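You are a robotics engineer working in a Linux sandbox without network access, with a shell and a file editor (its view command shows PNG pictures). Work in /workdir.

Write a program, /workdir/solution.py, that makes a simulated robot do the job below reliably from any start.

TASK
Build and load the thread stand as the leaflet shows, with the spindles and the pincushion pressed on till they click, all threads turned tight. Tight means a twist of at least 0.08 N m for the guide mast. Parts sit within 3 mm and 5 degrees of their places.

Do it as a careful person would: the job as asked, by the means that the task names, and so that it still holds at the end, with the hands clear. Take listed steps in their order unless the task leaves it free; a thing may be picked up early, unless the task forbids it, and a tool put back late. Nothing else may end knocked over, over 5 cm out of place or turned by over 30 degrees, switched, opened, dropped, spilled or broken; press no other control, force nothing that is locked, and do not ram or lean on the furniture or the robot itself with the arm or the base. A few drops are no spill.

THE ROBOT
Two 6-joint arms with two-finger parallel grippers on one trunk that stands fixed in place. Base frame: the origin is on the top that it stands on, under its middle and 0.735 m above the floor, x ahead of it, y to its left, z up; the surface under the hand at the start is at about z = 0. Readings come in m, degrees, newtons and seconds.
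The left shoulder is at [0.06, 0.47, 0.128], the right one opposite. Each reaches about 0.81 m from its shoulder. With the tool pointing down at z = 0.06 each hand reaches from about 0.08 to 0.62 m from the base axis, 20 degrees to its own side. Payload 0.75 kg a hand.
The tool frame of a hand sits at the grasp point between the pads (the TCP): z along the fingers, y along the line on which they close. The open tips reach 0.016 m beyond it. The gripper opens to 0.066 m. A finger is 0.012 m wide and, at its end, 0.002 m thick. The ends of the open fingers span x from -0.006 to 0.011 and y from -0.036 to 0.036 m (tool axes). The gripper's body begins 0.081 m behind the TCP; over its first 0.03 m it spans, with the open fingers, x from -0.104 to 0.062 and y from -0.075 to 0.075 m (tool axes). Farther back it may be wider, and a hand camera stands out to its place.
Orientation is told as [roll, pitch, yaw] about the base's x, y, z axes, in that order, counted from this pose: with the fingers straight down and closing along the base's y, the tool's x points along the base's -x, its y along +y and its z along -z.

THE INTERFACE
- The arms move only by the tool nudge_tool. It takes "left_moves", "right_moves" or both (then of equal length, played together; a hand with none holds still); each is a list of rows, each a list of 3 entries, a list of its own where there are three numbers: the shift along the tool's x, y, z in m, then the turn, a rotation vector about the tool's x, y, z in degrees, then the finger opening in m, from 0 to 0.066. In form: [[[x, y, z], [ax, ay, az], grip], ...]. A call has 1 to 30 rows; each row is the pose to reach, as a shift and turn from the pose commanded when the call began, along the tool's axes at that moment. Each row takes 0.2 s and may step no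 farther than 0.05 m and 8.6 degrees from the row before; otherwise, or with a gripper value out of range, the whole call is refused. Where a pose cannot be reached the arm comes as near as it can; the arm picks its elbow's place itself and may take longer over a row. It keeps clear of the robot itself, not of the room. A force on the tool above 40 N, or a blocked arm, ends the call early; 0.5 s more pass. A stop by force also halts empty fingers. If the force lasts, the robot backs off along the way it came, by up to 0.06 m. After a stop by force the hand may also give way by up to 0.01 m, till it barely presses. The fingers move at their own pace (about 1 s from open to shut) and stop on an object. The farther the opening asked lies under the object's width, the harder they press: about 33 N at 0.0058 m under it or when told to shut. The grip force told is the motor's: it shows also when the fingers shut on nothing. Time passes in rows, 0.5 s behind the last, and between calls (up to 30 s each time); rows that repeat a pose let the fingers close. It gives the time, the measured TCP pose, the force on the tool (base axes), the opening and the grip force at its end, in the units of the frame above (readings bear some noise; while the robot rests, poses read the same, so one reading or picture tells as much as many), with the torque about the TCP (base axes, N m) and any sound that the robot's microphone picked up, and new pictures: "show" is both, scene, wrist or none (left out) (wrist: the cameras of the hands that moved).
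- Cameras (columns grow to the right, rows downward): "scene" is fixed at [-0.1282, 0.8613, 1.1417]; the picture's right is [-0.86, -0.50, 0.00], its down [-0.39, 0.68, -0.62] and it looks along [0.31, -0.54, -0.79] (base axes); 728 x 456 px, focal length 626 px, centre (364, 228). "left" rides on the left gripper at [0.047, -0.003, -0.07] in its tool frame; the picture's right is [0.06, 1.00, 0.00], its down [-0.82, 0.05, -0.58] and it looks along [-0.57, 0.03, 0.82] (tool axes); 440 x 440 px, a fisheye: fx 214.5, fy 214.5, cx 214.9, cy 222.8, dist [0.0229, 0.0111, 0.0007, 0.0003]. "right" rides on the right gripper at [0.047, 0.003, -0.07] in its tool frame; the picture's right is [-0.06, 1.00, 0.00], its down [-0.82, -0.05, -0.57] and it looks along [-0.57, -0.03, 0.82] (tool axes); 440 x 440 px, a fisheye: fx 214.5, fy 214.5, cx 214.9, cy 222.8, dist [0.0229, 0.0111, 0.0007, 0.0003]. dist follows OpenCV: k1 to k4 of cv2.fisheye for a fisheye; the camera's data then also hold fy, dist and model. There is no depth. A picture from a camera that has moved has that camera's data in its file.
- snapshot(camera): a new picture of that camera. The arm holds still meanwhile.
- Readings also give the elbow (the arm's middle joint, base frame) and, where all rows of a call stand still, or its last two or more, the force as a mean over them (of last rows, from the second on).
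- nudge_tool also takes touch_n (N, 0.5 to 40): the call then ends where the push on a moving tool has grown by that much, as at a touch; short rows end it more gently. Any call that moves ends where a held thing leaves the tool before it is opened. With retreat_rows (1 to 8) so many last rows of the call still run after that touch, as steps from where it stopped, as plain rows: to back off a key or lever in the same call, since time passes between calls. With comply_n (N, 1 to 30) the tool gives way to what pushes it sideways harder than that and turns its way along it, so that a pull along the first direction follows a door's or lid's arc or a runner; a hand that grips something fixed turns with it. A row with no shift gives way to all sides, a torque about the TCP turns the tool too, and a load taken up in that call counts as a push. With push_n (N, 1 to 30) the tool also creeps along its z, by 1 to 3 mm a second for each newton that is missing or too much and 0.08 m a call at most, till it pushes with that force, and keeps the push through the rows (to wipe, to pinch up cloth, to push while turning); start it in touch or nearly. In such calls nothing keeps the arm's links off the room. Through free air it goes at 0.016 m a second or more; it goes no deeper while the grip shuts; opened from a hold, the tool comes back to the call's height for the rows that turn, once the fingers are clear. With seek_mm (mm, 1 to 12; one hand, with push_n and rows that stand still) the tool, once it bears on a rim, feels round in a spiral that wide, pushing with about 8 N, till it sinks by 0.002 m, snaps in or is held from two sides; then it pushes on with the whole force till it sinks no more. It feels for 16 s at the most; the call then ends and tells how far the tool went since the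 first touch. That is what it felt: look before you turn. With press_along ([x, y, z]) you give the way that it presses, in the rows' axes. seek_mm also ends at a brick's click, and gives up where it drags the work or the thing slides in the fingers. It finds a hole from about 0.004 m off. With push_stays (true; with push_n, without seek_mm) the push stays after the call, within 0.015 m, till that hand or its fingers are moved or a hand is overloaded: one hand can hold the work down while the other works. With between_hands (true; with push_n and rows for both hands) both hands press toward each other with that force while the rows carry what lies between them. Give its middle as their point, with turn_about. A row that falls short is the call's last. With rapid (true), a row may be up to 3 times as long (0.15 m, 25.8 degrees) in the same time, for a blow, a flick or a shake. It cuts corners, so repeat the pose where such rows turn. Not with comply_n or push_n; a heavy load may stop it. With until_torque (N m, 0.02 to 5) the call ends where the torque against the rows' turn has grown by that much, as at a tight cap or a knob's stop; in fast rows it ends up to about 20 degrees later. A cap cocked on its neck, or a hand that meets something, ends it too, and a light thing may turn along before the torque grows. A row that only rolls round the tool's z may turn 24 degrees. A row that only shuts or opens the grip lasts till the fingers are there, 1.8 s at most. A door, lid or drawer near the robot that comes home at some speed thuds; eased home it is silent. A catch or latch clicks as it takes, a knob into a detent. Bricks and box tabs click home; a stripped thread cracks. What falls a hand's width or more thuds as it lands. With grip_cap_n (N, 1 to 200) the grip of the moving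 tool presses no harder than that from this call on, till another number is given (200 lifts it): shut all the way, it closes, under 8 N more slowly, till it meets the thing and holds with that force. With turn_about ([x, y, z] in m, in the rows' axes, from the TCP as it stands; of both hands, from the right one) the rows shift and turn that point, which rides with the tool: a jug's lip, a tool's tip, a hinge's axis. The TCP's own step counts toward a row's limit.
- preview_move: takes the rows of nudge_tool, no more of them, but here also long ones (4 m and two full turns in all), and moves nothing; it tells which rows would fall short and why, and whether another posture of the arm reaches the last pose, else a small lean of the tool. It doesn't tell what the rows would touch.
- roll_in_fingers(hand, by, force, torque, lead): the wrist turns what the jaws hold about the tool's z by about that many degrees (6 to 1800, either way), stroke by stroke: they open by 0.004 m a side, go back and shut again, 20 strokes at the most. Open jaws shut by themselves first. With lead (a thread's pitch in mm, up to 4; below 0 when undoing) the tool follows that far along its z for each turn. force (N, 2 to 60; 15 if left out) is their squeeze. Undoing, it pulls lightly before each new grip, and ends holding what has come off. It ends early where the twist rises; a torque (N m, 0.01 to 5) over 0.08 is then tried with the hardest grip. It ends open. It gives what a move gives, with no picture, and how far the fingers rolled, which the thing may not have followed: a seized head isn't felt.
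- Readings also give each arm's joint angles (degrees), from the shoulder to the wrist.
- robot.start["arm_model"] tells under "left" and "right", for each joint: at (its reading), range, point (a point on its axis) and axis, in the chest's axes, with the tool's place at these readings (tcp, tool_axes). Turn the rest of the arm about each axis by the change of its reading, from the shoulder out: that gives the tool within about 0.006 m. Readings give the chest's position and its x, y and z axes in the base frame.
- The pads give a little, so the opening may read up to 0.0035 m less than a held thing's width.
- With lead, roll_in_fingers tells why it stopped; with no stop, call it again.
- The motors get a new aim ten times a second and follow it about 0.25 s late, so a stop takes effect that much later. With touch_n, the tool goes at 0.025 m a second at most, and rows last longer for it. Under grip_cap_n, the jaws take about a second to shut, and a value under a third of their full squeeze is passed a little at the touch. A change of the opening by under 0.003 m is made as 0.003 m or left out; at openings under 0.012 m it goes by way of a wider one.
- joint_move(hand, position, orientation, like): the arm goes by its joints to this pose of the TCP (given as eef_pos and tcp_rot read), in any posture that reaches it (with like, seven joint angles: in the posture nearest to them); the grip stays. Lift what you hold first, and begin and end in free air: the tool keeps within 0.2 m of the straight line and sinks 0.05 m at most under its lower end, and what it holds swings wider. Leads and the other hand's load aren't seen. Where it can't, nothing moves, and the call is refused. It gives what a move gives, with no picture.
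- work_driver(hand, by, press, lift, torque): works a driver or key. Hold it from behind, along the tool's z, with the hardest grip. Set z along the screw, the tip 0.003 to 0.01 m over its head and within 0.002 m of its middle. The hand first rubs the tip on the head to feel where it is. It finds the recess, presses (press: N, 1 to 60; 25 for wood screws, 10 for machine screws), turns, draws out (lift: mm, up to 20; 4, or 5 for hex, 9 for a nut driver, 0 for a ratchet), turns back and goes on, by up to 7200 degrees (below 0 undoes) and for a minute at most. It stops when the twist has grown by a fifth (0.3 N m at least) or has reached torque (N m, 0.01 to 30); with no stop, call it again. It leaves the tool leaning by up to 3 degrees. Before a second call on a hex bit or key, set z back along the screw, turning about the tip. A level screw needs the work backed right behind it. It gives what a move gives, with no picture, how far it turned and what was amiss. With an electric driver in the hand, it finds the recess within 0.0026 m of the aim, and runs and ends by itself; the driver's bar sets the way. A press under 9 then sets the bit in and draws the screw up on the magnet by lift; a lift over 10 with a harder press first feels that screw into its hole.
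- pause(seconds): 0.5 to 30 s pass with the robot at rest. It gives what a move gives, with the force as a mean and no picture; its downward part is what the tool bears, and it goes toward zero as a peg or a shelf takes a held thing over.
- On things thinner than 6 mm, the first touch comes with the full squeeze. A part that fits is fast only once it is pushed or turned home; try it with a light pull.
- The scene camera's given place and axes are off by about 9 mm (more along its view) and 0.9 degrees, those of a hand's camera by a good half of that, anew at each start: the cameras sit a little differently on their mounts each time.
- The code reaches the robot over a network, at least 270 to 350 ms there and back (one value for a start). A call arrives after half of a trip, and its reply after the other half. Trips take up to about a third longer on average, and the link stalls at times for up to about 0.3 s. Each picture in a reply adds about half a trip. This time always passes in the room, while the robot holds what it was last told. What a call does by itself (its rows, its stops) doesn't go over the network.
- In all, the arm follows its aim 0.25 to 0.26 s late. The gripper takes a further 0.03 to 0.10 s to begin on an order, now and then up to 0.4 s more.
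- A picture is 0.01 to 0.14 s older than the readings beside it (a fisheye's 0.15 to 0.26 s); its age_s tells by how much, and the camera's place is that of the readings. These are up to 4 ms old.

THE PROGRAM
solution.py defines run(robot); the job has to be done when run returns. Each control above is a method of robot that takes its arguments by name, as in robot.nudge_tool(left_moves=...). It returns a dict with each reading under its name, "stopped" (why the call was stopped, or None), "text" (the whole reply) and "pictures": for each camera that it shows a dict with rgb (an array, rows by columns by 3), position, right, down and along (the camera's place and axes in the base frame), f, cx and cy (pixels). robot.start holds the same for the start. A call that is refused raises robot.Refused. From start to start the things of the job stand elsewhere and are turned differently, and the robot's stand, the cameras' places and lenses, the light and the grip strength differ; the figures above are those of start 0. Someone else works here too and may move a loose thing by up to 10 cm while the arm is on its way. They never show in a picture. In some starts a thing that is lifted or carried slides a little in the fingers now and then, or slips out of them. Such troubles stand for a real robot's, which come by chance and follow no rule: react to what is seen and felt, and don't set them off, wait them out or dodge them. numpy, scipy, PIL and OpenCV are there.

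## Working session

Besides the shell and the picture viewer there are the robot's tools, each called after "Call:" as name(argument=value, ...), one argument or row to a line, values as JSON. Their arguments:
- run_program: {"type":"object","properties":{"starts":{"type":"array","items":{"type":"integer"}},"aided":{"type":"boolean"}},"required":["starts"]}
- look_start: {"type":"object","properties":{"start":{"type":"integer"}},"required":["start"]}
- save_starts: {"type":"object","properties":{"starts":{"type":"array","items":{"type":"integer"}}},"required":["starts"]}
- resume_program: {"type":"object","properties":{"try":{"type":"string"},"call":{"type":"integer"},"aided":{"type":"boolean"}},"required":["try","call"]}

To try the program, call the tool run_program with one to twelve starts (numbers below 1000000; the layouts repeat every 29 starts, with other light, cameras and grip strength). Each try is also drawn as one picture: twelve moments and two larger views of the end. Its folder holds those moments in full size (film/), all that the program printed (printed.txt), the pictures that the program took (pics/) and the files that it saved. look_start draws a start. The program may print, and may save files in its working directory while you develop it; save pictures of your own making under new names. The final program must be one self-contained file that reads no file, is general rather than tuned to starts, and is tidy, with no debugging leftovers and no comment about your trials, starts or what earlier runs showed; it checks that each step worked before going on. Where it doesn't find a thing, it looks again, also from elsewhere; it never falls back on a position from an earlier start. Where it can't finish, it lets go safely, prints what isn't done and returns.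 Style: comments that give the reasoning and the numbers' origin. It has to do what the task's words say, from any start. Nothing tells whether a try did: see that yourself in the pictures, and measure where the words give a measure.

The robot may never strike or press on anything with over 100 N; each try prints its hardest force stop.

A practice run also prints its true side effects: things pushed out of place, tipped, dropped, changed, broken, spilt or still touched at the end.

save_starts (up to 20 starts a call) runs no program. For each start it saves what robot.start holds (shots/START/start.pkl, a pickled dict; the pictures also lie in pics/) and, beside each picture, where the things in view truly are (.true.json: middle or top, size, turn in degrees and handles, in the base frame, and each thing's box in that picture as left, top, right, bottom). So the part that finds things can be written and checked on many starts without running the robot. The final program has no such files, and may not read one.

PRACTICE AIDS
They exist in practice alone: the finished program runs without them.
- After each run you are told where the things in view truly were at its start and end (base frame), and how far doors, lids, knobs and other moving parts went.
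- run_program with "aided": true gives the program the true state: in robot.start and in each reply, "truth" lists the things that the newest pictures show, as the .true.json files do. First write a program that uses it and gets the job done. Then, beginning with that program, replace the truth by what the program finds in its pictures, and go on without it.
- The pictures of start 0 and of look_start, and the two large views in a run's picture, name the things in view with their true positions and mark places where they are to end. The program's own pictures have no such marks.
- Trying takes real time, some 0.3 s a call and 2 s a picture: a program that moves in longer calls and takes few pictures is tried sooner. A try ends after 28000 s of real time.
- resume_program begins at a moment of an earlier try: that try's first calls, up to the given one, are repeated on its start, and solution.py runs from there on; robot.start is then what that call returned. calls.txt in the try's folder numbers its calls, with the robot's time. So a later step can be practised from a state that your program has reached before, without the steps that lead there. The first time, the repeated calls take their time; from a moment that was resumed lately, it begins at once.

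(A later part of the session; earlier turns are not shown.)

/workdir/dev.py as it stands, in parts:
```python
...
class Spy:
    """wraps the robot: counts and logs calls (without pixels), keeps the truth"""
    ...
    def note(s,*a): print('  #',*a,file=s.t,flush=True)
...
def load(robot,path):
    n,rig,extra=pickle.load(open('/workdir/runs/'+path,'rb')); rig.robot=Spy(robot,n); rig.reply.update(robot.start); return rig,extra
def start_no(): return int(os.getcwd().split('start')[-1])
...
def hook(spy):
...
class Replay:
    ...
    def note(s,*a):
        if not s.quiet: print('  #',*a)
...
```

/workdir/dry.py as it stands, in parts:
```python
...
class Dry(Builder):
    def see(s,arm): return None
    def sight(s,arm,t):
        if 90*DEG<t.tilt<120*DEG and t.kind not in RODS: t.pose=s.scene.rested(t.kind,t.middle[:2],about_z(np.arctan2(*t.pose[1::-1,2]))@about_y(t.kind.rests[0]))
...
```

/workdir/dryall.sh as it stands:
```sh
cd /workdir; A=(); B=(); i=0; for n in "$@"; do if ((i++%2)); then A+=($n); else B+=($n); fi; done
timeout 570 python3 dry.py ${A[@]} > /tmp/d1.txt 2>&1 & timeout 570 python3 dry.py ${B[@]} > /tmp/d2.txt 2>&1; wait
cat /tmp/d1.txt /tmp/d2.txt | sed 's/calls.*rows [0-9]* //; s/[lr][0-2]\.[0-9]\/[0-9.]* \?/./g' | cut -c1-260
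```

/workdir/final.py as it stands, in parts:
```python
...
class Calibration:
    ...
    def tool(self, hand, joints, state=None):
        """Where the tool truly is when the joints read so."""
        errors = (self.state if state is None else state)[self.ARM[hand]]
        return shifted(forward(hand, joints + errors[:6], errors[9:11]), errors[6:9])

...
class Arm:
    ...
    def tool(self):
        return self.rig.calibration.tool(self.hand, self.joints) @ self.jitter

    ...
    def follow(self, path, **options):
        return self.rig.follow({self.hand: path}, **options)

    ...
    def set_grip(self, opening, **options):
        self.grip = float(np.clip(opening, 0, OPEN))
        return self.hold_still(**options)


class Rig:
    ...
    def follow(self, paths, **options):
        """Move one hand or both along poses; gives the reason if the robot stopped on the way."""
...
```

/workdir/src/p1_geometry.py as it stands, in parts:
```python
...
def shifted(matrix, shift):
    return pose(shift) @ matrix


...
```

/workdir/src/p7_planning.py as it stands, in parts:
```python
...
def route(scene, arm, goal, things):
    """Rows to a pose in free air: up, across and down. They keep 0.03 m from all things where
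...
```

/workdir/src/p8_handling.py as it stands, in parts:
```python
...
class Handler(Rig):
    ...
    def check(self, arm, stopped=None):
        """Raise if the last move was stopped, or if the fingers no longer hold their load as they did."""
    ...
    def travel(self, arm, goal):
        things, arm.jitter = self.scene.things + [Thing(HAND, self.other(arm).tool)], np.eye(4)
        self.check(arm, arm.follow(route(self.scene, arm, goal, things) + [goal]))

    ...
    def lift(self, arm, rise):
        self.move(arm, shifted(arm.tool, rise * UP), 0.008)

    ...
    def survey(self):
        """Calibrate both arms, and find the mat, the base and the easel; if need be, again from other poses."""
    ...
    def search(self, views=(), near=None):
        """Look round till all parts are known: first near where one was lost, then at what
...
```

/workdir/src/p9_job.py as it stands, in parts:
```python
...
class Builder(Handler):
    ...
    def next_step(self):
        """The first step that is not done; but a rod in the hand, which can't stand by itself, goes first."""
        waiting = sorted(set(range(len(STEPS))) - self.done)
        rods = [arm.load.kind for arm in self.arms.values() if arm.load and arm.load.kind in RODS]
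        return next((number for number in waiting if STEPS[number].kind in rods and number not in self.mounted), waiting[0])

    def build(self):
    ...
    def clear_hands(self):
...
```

```bash
cd /workdir && sed -i 's/    def sight(s,arm,t):/    def recognise(s,t,views):/' dry.py && sed -i 's/    def see(s,arm): return None/    def see(s,arm): return None\n    def see_point(s,*a): return None/' dry.py && bash dryall.sh 0 1 2 3 4 5 6 7 8 9 10 11 12 13
```

```text
1 ok 44s |  [336. 144.] 90 ['pinc'] 0.1; aside pir0.7 blcor1.4 becor1.6 picor1.4 blbor0.8 bebor0.9 pibor0.8 | cost .........r3.6/0.1 ...l8.5/0.9 ....
3 ok 43s |  [288. 176.] -90 ['cone', 'guid'] 0.0; aside cohol0.4 gubal1.5 becor1.5 blbor0.7 bebor1.0 pibor0.9 | cost ............l6.7/0.4 .r6.1/0.3 ...
5 ok 52s |  [324. 160.] 105 ['cone'] 0.0; aside cohol0.4 pir0.6 blcor1.2 becor0.9 picor1.3 blbor0.6 bebor0.9 pibor0.8 | cost ..l3.4/0.0 ........l4.8/0.0 ..l6.2/0.4 ....
7 ok 48s |  [264. 160.] -90 ['cone', 'guid'] 0.0; aside cohol0.3 gubal1.5 blcor1.3 becor1.4 blbor0.9 bebor0.7 pibor0.9 | cost ..........r4.6/0.0 ...r5.1/0.3 ...
9 ok 46s |  [264. 160.] -90 ['cone', 'guid'] 0.0; aside cohol0.5 gubal0.9 blcor1.5 becor1.5 blbor0.9 bebor0.9 pibor1.0 | cost ..........r4.1/0.0 ...r5.1/0.3 ...
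11 ok 44s |  [312. 192.] -90 ['cone'] 0.0; aside cohol1.5 pir2.1 blcor1.2 becor0.8 blbor0.7 bebor0.8 pibor1.0 | cost ..l4.0/0.0 .........l6.1/0.4 .r7.3/0.3 ...
13 ok 36s |  [288. 176.] -90 ['cone', 'guid'] 0.0; aside cohol0.2 gubal1.6 blcor1.3 blbor0.8 bebor0.8 pibor0.8 | cost .............r6.3/0.3 ...
0 ok 52s |  [288. 160.] -105 ['cone', 'cone', 'guid'] 0.0; aside cohol0.8 cohol2.3 gubal1.6 blcor1.1 becor1.3 blbor0.7 bebor0.8 pibor0.9 | cost ............l5.2/0.4 .r7.2/0.3 ...
2 ok 46s |  [324. 144.] 90 ['guid'] 0.0; aside gubal1.5 pir0.8 blcor1.2 becor1.2 picor1.4 blbor0.7 bebor1.1 pibor0.9 | cost ..l5.7/0.0 .......r3.7/0.1 ...l6.3/0.7 ....
4 ok 31s |  [300. 144.] -30 [] 0.0; aside  | cost ..............r3.8/1.5 .
6 ok 68s |  [324. 144.] 90 ['guid'] 0.0; aside gubal1.4 pir2.3 pil0.6 pir0.6 becor2.1 picor1.8 blbor1.0 bebor0.7 pibor0.9 | cost ..l3.3/0.0 ......r3.0/0.1 l3.5/0.0 ...l6.3/0.3 ...
8 ok 43s |  [264. 160.] -90 ['cone', 'guid'] 0.0; aside cohol0.7 gubal1.5 blcor1.3 becor1.4 blbor0.8 bebor0.9 pibor1.6 | cost ..........r4.0/0.0 ...r5.1/0.3 ...
10 ok 43s |  [264. 160.] -90 ['cone', 'guid'] 0.0; aside cohol1.2 gubal1.5 blcor2.4 becor1.5 blbor1.1 bebor1.0 pibor0.8 | cost ..........r4.6/0.0 ...r5.1/0.3 .l4.6/1.6 ..
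12 ok 37s |  [288. 176.] -105 ['cone', 'guid'] 0.0; aside cohol0.9 gubal1.1 blcor1.4 becor1.1 blbor0.8 bebor0.9 pibor0.9 | cost .............r7.8/0.3 ...
```

```bash
cd /workdir && grep -H "slipped" runs/03[1-5]*/printed.txt | cut -c1-150; echo; for d in runs/035*; do echo $d $(grep -v "^The thread" $d/printed.txt | cut -c1-90 | tr '\n' '|'); done
```

```text
runs/032_start15/printed.txt:beige cone: the beige cone slipped out of the left hand
runs/034_start58/printed.txt:mast: the mast slipped out of the left hand
runs/034_start62/printed.txt:beige cone: the beige cone slipped out of the left hand
runs/034_start84/printed.txt:blue cone: the blue cone slipped out of the right hand
runs/034_start84/printed.txt:pink cone: the pink cone slipped out of the left hand
runs/034_start84/printed.txt:pink cone: the pink cone slipped out of the left hand

runs/035_start1020
runs/035_start1021 mast: the base is no longer where it was|mast: the mast doesn't go on|blue cone: the blue cone is no longer where it was|
runs/035_start1024 mast: the cone holder is no longer where it was|pink cone: the pink cone sticks on its holder|pink cone: the pink cone sticks on its holder|pink cone: the pink cone sticks on its holder|
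runs/035_start1025 pincushion: the pincushion is no longer where it was|
runs/035_start1027 mast: the cone holder is no longer where it was|pincushion: the pincushion doesn't go on|spindle: the spindle doesn't go on|spindle: the spindle doesn't go on|spindle: the spindle doesn't go on|spindle: the spindle doesn't go on|cone holder: the cone holder doesn't go on|
runs/035_start1029
runs/035_start1030 spindle: the spindle doesn't go on|
runs/035_start1035 beige cone: the beige cone is no longer where it was|pink bobbin: the pink bobbin sticks on its way down|pink bobbin: the pink bobbin sticks on its way down|pink bobbin: the pink bobbin sticks on its way down|
runs/035_start1038
runs/035_start1041 pincushion: the pincushion is no longer where it was|
runs/035_start1042 pincushion: the pincushion doesn't go on|cone holder: the cone holder is no longer where it was|
runs/035_start1043 mast: the base is no longer where it was|blue cone: the blue cone is no longer where it was|
```

```bash
cd /workdir && cat dev.py | head -120; ls runs | tail -12
```

```text
"""development helpers: load the parts, draw fits"""
import glob,sys,pickle,time,os
os.environ['OMP_NUM_THREADS']='1'; os.environ['OPENBLAS_NUM_THREADS']='1'
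for _f in sorted(glob.glob(os.environ.get('SRC','/workdir/src')+'/p*.py')): exec(compile(open(_f).read(),_f,'exec'),globals())
np.set_printoptions(precision=2,suppress=True,linewidth=200)
def overlay(view,items,k=2,crop=None,mask=False,gamma=.75):
    """items: (pose in world, outline)"""
    im=cv2.resize(view.rgb,None,fx=k,fy=k,interpolation=cv2.INTER_CUBIC); im=np.uint8(255*(im/255)**gamma)
    if mask: m=cv2.resize(view.free,None,fx=k,fy=k,interpolation=cv2.INTER_NEAREST)==0; im[m,2]=np.minimum(im[m,2],215)+40
    for M,outline in items:
        C=inverse(view.camera)@M; E=outline(inverse(C)[:3,3]); uv=view.project(apply(C,E[:,:3])); ok=view.shows(uv)
        if not ok.any(): continue
        st,_=edge_profiles(view,C,outline,2); d,h=nearest_edges(st,2)
        for q,g in zip(uv[ok],(h>EDGE_FLOOR)&(abs(d)<1)):
            cv2.circle(im,tuple(np.int32((q+.5)*k*16-8)),14,(0,255,0) if g else (255,0,0),-1,cv2.LINE_AA,4)
    if crop is not None: x,y,w=[int(c*k) for c in crop]; im=cv2.getRectSubPix(im,(2*w,2*w),(x,y))
    return im
def sheet(ims,cols,out='/workdir/v/m.png'):
    h=max(i.shape[0] for i in ims); w=max(i.shape[1] for i in ims)
    ims=[cv2.copyMakeBorder(np.ascontiguousarray(i),0,h-i.shape[0],0,w-i.shape[1],0) for i in ims]
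    while len(ims)%cols: ims.append(np.zeros_like(ims[0]))
    cv2.imwrite(out,np.vstack([np.hstack(ims[i:i+cols]) for i in range(0,len(ims),cols)])[:,:,::-1])

# ---------------- harness
import copy,json
class Spy:
    """wraps the robot: counts and logs calls (without pixels), keeps the truth"""
    def __init__(s,robot,n=0,verbose=True):
        s.r=robot; s.start=robot.start; s.n=n; s.Refused=robot.Refused; s.truth={}; s.verbose=verbose
        s.f=open('log.pkl','wb'); s.t=open('trace.txt','w'); s.rec('start',{},robot.start)
    def rec(s,name,k,r):
        q=dict(r); q.pop('arm_model',None)
        q['pictures']={c:dict(p,rgb=cv2.imencode('.png',p['rgb'])[1]) for c,p in (r.get('pictures') or {}).items()}
        pickle.dump((s.n,name,k,q),s.f); s.f.flush()
        txt=' '.join(l for l in r.get('text','').split('\n') if not l.startswith(('left_','right_','chest','t:','left joints allow','right joints allow','stops so far','hardest press')))
        kk={a:(len(b) if a.endswith('moves') else b) for a,b in k.items()}
        h='left' if 'left_moves' in k or k.get('hand')=='left' else 'right'
        rd='' if 't' not in r else 't%.1f %s %s F%s T%s w%.1f f%.0f'%(r['t'],np.array(r[h+'_eef_pos'])*1e3,r[h+'_tcp_rot'],r[h+'_ft_force'],r[h+'_wrist_torque'],r[h+'_width']*1e3,r[h+'_finger_force'])
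        print(s.n,name,kk,rd,'STOP:'+r['stopped'] if r.get('stopped') else '',txt if name!='snapshot' else '',file=s.t,flush=True)
    def note(s,*a): print('  #',*a,file=s.t,flush=True)
    def __getattr__(s,name):
        f=getattr(s.r,name)
        def g(**k):
            r=f(**k); s.n+=1; s.rec(name,k,r); return r
        return g
def read_log(folder):
    f=open(folder+'/log.pkl','rb'); L=[]
    while True:
        try: n,name,k,r=pickle.load(f)
        except EOFError: return L
        for p in r['pictures'].values(): p['rgb']=cv2.imdecode(p['rgb'],1)
        L.append((n,name,k,r))
def save(rig,name,**extra):
    r=rig.robot; rig.robot=None; rep=rig.reply; rig.reply={k:v for k,v in rep.items() if k not in('pictures','arm_model')}
    pickle.dump((r.n,rig,extra),open(f'cp_{name}.pkl','wb')); rig.robot=r; rig.reply=rep; r.note('checkpoint',name,r.n)
def load(robot,path):
    n,rig,extra=pickle.load(open('/workdir/runs/'+path,'rb')); rig.robot=Spy(robot,n); rig.reply.update(robot.start); return rig,extra
def start_no(): return int(os.getcwd().split('start')[-1])
def truth0(s):
    allt={}
    for c in ['scene','left','right']:
        for t in json.load(open(f'/workdir/shots/{s%29}/pics/000_{c}.true.json'))['things']: allt[(t['name'],tuple(t['centre']))]=t
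    return [t for k,t in sorted(allt.items())]
def side_view(v,origin,xdir,ydir,xr,yr,k=6,grid=10,gamma=.7):
    """rectify onto a plane: ranges in mm, k px/mm, y up"""
    xs=np.arange(xr[0],xr[1],1/k); ys=np.arange(yr[1],yr[0],-1/k); X,Y=np.meshgrid(xs,ys)
    uv=v.pixels(np.array(origin)+MM*(X[...,None]*np.array(xdir)+Y[...,None]*np.array(ydir))).astype(np.float32)
    im=cv2.remap(v.rgb,uv[...,0],uv[...,1],cv2.INTER_CUBIC); im=np.uint8(255*(im/255)**gamma); o=im.copy()
    for x in range(int(np.ceil(xr[0]/grid))*grid,xr[1],grid): c=int((x-xr[0])*k); cv2.line(o,(c,0),(c,9999),(0,255,255),1); cv2.putText(im,str(x),(c+2,12),0,.35,(255,255,0))
    for y in range(int(np.ceil(yr[0]/grid))*grid,yr[1],grid): c=int((yr[1]-y)*k); cv2.line(o,(0,c),(9999,c),(0,255,255),1); cv2.putText(im,str(y),(0,c-2),0,.35,(255,255,0))
    return cv2.addWeighted(im,.8,o,.2,0)
def survey_log(s,run='020'):
    L=read_log(f'/workdir/runs/{run}_start{s}'); cal=Calibration(L[0][3]); V=[]; rep=dict(L[0][3])
    for n,name,k,r in L[1:]:
        rep.update(r)
        if name=='snapshot' and k['camera']!='scene': h=k['camera']; v=View(h,r['pictures'][h],rep[h+'_width'],cal.mount[h]); cal.locate(v); V.append(v)
    return cal,V
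SURVEYS=(0,1,2,6,7,11,13,16,22,24,26,28)

# ---------------- running the job in practice
import traceback
def hook(spy):
    def debug(*a):
        if a[0] in('step','trouble'):
            save(a[1],f'{a[0]}{a[2]}_{spy.n}')
        elif a[0]=='picture':
            _,view,M,kind=a; im=overlay(view,[(M,kind.outline)],k=2)
            cv2.imwrite(f'ov_{spy.n:04d}_{kind.name.replace(" ","_")}.jpg',im[:,:,::-1])
        elif a[0]=='learn': spy.note(*a)
        elif a[0]=='note': spy.note(*a[1:])
    return debug
def main(robot,resume=None,until=None):
    global DEBUG
    t0=time.process_time()
    if resume:
        b,extra=load(robot,resume)
    else: b=Builder(Spy(robot))
    DEBUG=hook(b.robot)
    try:
        if not resume:
            b.search(b.survey()); save(b,f'found_{b.robot.n}')
        if until: del STEPS[until:]; CLICKING[:]=[n for n in CLICKING if n<until] or [0]
        b.build(); print('DONE')
    except Trouble as t: print('GAVE UP',t)
    except Exception: print(traceback.format_exc()[-900:])
    if not until: b.clear_hands()
    print('calls',b.robot.n,'cpu %.0f'%(time.process_time()-t0),'t',b.reply['t'])
import copyreg
def kind_by_name(n): return next(k for k in [*PARTS,PLATE,EASEL,POST,HAND,FOOT] if k.name==n)
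copyreg.pickle(Kind,lambda k:(kind_by_name,(k.name,)))
class End(Exception): pass
class Replay:
    """gives the recorded replies of a try, whatever is asked"""
    Refused=End
    def __init__(s,folder,n=0,stop=10**9,quiet=True):
        s.L=read_log('/workdir/runs/'+folder); s.start=s.L[0][3]; s.L=[e for e in s.L[1:] if e[0]>n]; s.n=n; s.stop=stop; s.quiet=quiet
    def note(s,*a):
        if not s.quiet: print('  #',*a)
    def __getattr__(s,name):
        def g(**k):
036_start3
036_start4
036_start7
036_start8
037_start0
037_start1
037_start10
037_start13
037_start3
037_start4
037_start7
037_start8
```

```bash
cd /workdir && ls runs/035_start1035 | head -20; ls runs/035_start1035/pics | wc -l; head -c 1500 runs/035_start1035/calls.txt; wc -l runs/035_start10*/calls.txt; grep -H "sticks" runs/03[1-4]*/printed.txt | cut -c1-150
```

```text
calls.txt
film
film.png
pics
printed.txt
solution.py
410
1 2.8 s nudge_tool
2 5.3 s nudge_tool
3 7.1 s nudge_tool
4 7.5 s snapshot
5 9.0 s nudge_tool
6 9.4 s snapshot
7 11.1 s nudge_tool
8 11.6 s snapshot
9 15.2 s nudge_tool
10 15.5 s snapshot
11 18.4 s nudge_tool
12 18.8 s snapshot
13 22.9 s nudge_tool
14 23.3 s snapshot
15 26.0 s nudge_tool
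16 26.4 s snapshot
17 28.9 s nudge_tool
18 29.3 s snapshot
19 33.9 s nudge_tool
20 34.3 s snapshot
21 38.0 s nudge_tool
22 40.6 s nudge_tool
23 42.3 s nudge_tool
24 42.6 s snapshot
25 44.3 s nudge_tool
26 44.7 s snapshot
27 46.4 s nudge_tool
28 46.8 s snapshot
29 50.3 s nudge_tool
30 50.8 s snapshot
31 53.7 s nudge_tool
32 54.3 s snapshot
33 58.4 s nudge_tool
34 58.7 s snapshot
35 61.5 s nudge_tool
36 61.8 s snapshot
37 64.4 s nudge_tool
38 64.8 s snapshot
39 69.5 s nudge_tool
40 69.9 s snapshot
41 73.6 s nudge_tool
42 107.8 s nudge_tool
43 108.2 s snapshot
44 111.1 s nudge_tool
45 111.5 s snapshot
46 113.9 s nudge_tool
47 115.0 s nudge_tool
48 116.2 s nudge_tool
49 117.3 s nudge_tool
50 118.4 s nudge_tool
51 119.5 s nudge_tool
52 120.8 s nudge_tool
53 124.2 s nudge_tool
54 124.7 s snapshot
55 129.2 s nudge_tool
56 129.6 s snapshot
57 132.1 s nudge_tool
58 132.5 s snapshot
59 134.6 s nudge_tool
60 135.8 s nudge_tool
61 136.9 s nudge_tool
62 138.0 s nudge_tool
63 139.1 s nudge_tool
64 140.3 s nudge_tool
65 141.4 s nudge_tool
66 142.5 s nudge_tool
67 143.6 s nudge_tool
68 144.9 s nudge_tool
69 146.2 s nudge_tool
70 149.1 s nudge_tool
71 149.6 s snapshot
72 154.6 s nudge_tool
73 155.0 s snapshot
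  1278 runs/035_start1020/calls.txt
  1508 runs/035_start1021/calls.txt
  1461 runs/035_start1024/calls.txt
  1127 runs/035_start1025/calls.txt
  2071 runs/035_start1027/calls.txt
  1251 runs/035_start1029/calls.txt
  1375 runs/035_start1030/calls.txt
  1430 runs/035_start1035/calls.txt
  1028 runs/035_start1038/calls.txt
  1165 runs/035_start1041/calls.txt
  1386 runs/035_start1042/calls.txt
  1323 runs/035_start1043/calls.txt
 16403 total
runs/031_start13/printed.txt:pink cone: the pink cone sticks on its way down
runs/031_start23/printed.txt:blue cone: the blue cone sticks on its way down
runs/031_start23/printed.txt:blue cone: the blue cone sticks on its way down
runs/031_start26/printed.txt:blue cone: the blue cone sticks on its way down
runs/031_start26/printed.txt:blue cone: the blue cone sticks on its way down
runs/031_start26/printed.txt:beige cone: the beige cone sticks on its way down
runs/031_start5/printed.txt:beige cone: the beige cone sticks on its way down
runs/031_start6/printed.txt:blue cone: the blue cone sticks on its way down
runs/031_start6/printed.txt:pink cone: the pink cone sticks on its way down
runs/032_start9/printed.txt:pink cone: the pink cone sticks on its way down
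runs/034_start62/printed.txt:pink cone: the pink cone sticks on its way down
```

```bash
cd /workdir && ls runs/035_start1035/pics | grep png | tail -45 | tr '\n' ' '; cat mont.py
```

```text
642_left.png 669_left.png 671_left.png 673_left.png 682_left.png 685_left.png 687_left.png 689_left.png 709_left.png 711_left.png 713_left.png 738_right.png 740_right.png 749_right.png 751_right.png 753_right.png 762_right.png 765_left.png 768_left.png 779_left.png 781_left.png 783_left.png 785_left.png 826_left.png 828_left.png 833_left.png 835_left.png 837_left.png 845_left.png 847_left.png 850_left.png 852_left.png 897_left.png 900_right.png 902_right.png 914_right.png 918_right.png 920_right.png 922_right.png 970_right.png 973_right.png 975_right.png 985_right.png 987_right.png 989_right.png import sys,cv2,numpy as np,glob
def mont(files,out='v/m.png',cols=3,scale=1.5,crop=None,flip=True):
    ims=[]
    for f in files:
        im=cv2.imread(f)
        if flip and im.shape[0]==440: im=im[::-1,::-1]
        if crop: im=im[crop[1]:crop[3],crop[0]:crop[2]]
        im=cv2.resize(im,None,fx=scale,fy=scale,interpolation=cv2.INTER_CUBIC)
        cv2.putText(im,f.split('/')[-1][:-4],(5,20),0,0.6,(0,255,255),2)
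        ims.append(im)
    h=max(i.shape[0] for i in ims); w=max(i.shape[1] for i in ims)
    ims=[cv2.copyMakeBorder(i,0,h-i.shape[0],0,w-i.shape[1],0) for i in ims]
    while len(ims)%cols: ims.append(np.zeros_like(ims[0]))
    cv2.imwrite(out,np.vstack([np.hstack(ims[i:i+cols]) for i in range(0,len(ims),cols)]))
if __name__=='__main__':
    mont(sys.argv[3:],cols=int(sys.argv[1]),scale=float(sys.argv[2]))
```

```bash
cd /workdir/runs/035_start1035 && ls pics | grep png | sort -n | tail -42 | tr '\n' ' '; cd /workdir; python3 mont.py 6 0.6 $(ls runs/035_start1035/pics/*.png | sort -t/ -k4 -n | tail -40 | head -30)
```

```text
1106_left.png 1108_left.png 1136_left.png 1139_right.png 1141_right.png 1151_right.png 1153_right.png 1155_right.png 1171_right.png 1174_left.png 1176_left.png 1187_left.png 1189_left.png 1191_left.png 1193_left.png 1211_left.png 1213_left.png 1242_left.png 1244_left.png 1284_left.png 1286_left.png 1288_left.png 1321_left.png 1323_left.png 1325_left.png 1359_left.png 1361_left.png 1380_left.png 1382_left.png 1384_left.png 1395_left.png 1397_left.png 1399_left.png 1401_left.png 1437_left.png 1439_left.png 1441_left.png 1450_left.png 1452_left.png 1454_left.png 1456_left.png 1493_left.png 
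```

View /workdir/v/m.png

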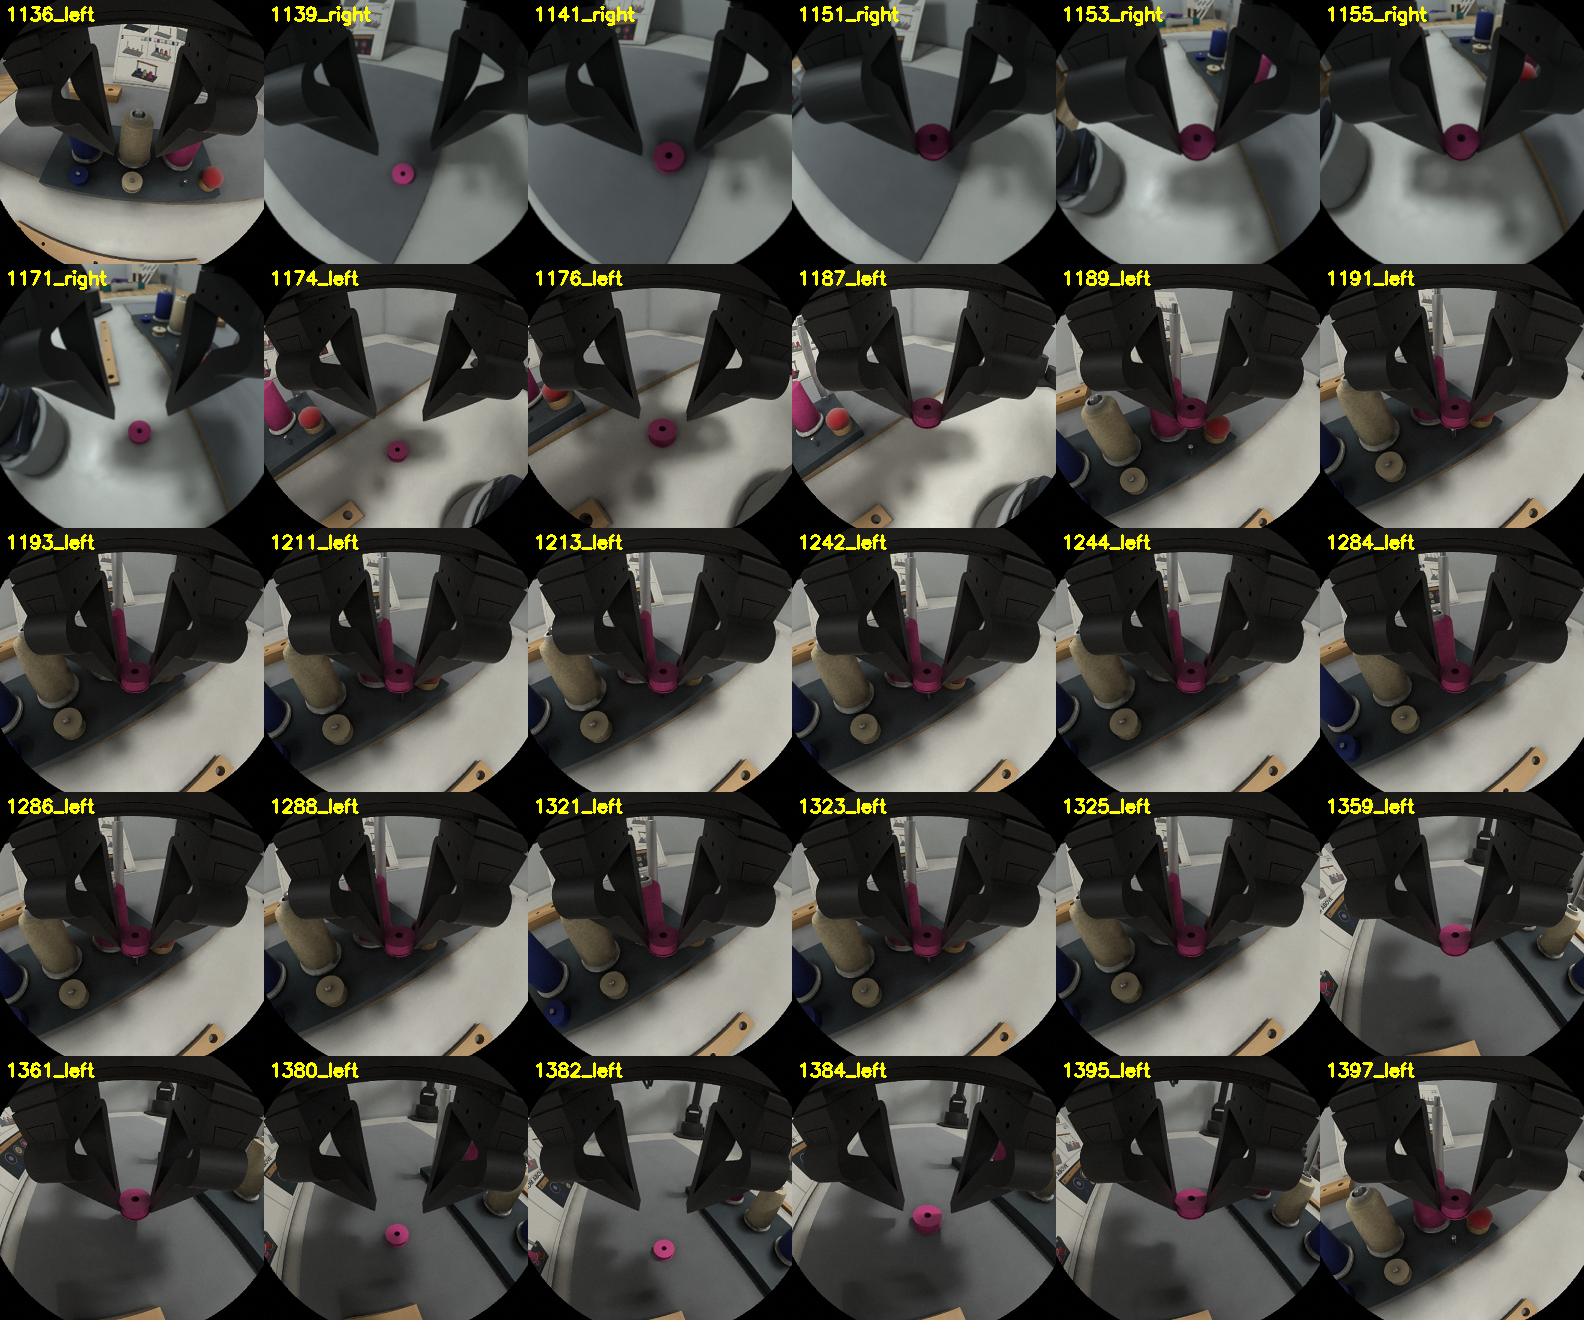

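```bash
cd /workdir && cat > exp_drop.py <<'EOF'
import sys
sys.path.insert(0,'/workdir')
import dev
from dev import *
def run(robot):
    rng=np.random.default_rng(start_no()); dropped=set(); travel,lift=Builder.travel,Builder.lift; plan={}
    def when(b,arm):
        if arm.load is None: return None
        n=b.next_step()
        if n in dropped: return None
        return plan.setdefault(n,rng.choice(['lift','first','first','second']) if rng.random()<(.3 if STEPS[n].kind in RODS+(BAR,CUSHION) else .22) else None)
    def let(b,arm,rows):
        dropped.add(b.next_step()); arm.grip=min(OPEN,arm.width+.008); arm.follow(rows); arm.set_grip(0)
        print('DROP',arm.load.kind.name,b.robot.n,np.int32(arm.tool[:3,3]/MM)); b.note('DROP'); b.check(arm)
    def my_travel(b,arm,goal):
        w=when(b,arm)
        if w=='second': plan[b.next_step()]='first'
        if w=='first':
            path=route(b.scene,arm,goal,b.scene.things)+[goal]; k=int(rng.uniform(.2,1)*len(path))
            arm.follow(path[:max(k-2,1)]); let(b,arm,path[max(k-2,1):k+1] or [goal])
        travel(b,arm,goal)
    def my_lift(b,arm,rise):
        if when(b,arm)=='lift':
            lift(b,arm,rng.uniform(.1,.8)*rise); let(b,arm,[shifted(arm.tool,.008*UP),shifted(arm.tool,.016*UP)])
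        lift(b,arm,rise)
    Builder.travel,Builder.lift=my_travel,my_lift
    b=Builder(Spy(robot)); dev.DEBUG=hook(b.robot); dev.ATTEMPTS=7
    b.search(b.survey())
    for _ in range(2):
        try: b.build(); print('DONE'); break
        except Trouble as t: print('GAVE UP',t); b.done.add(b.next_step())
        except Exception: print(traceback.format_exc()[-900:]); break
    b.clear_hands()
    print('calls',b.robot.n)
    b.robot.snapshot(camera='scene')
EOF
cp exp_drop.py solution.py; cp -r src bak/src_run038
```

```text
(no output)
```

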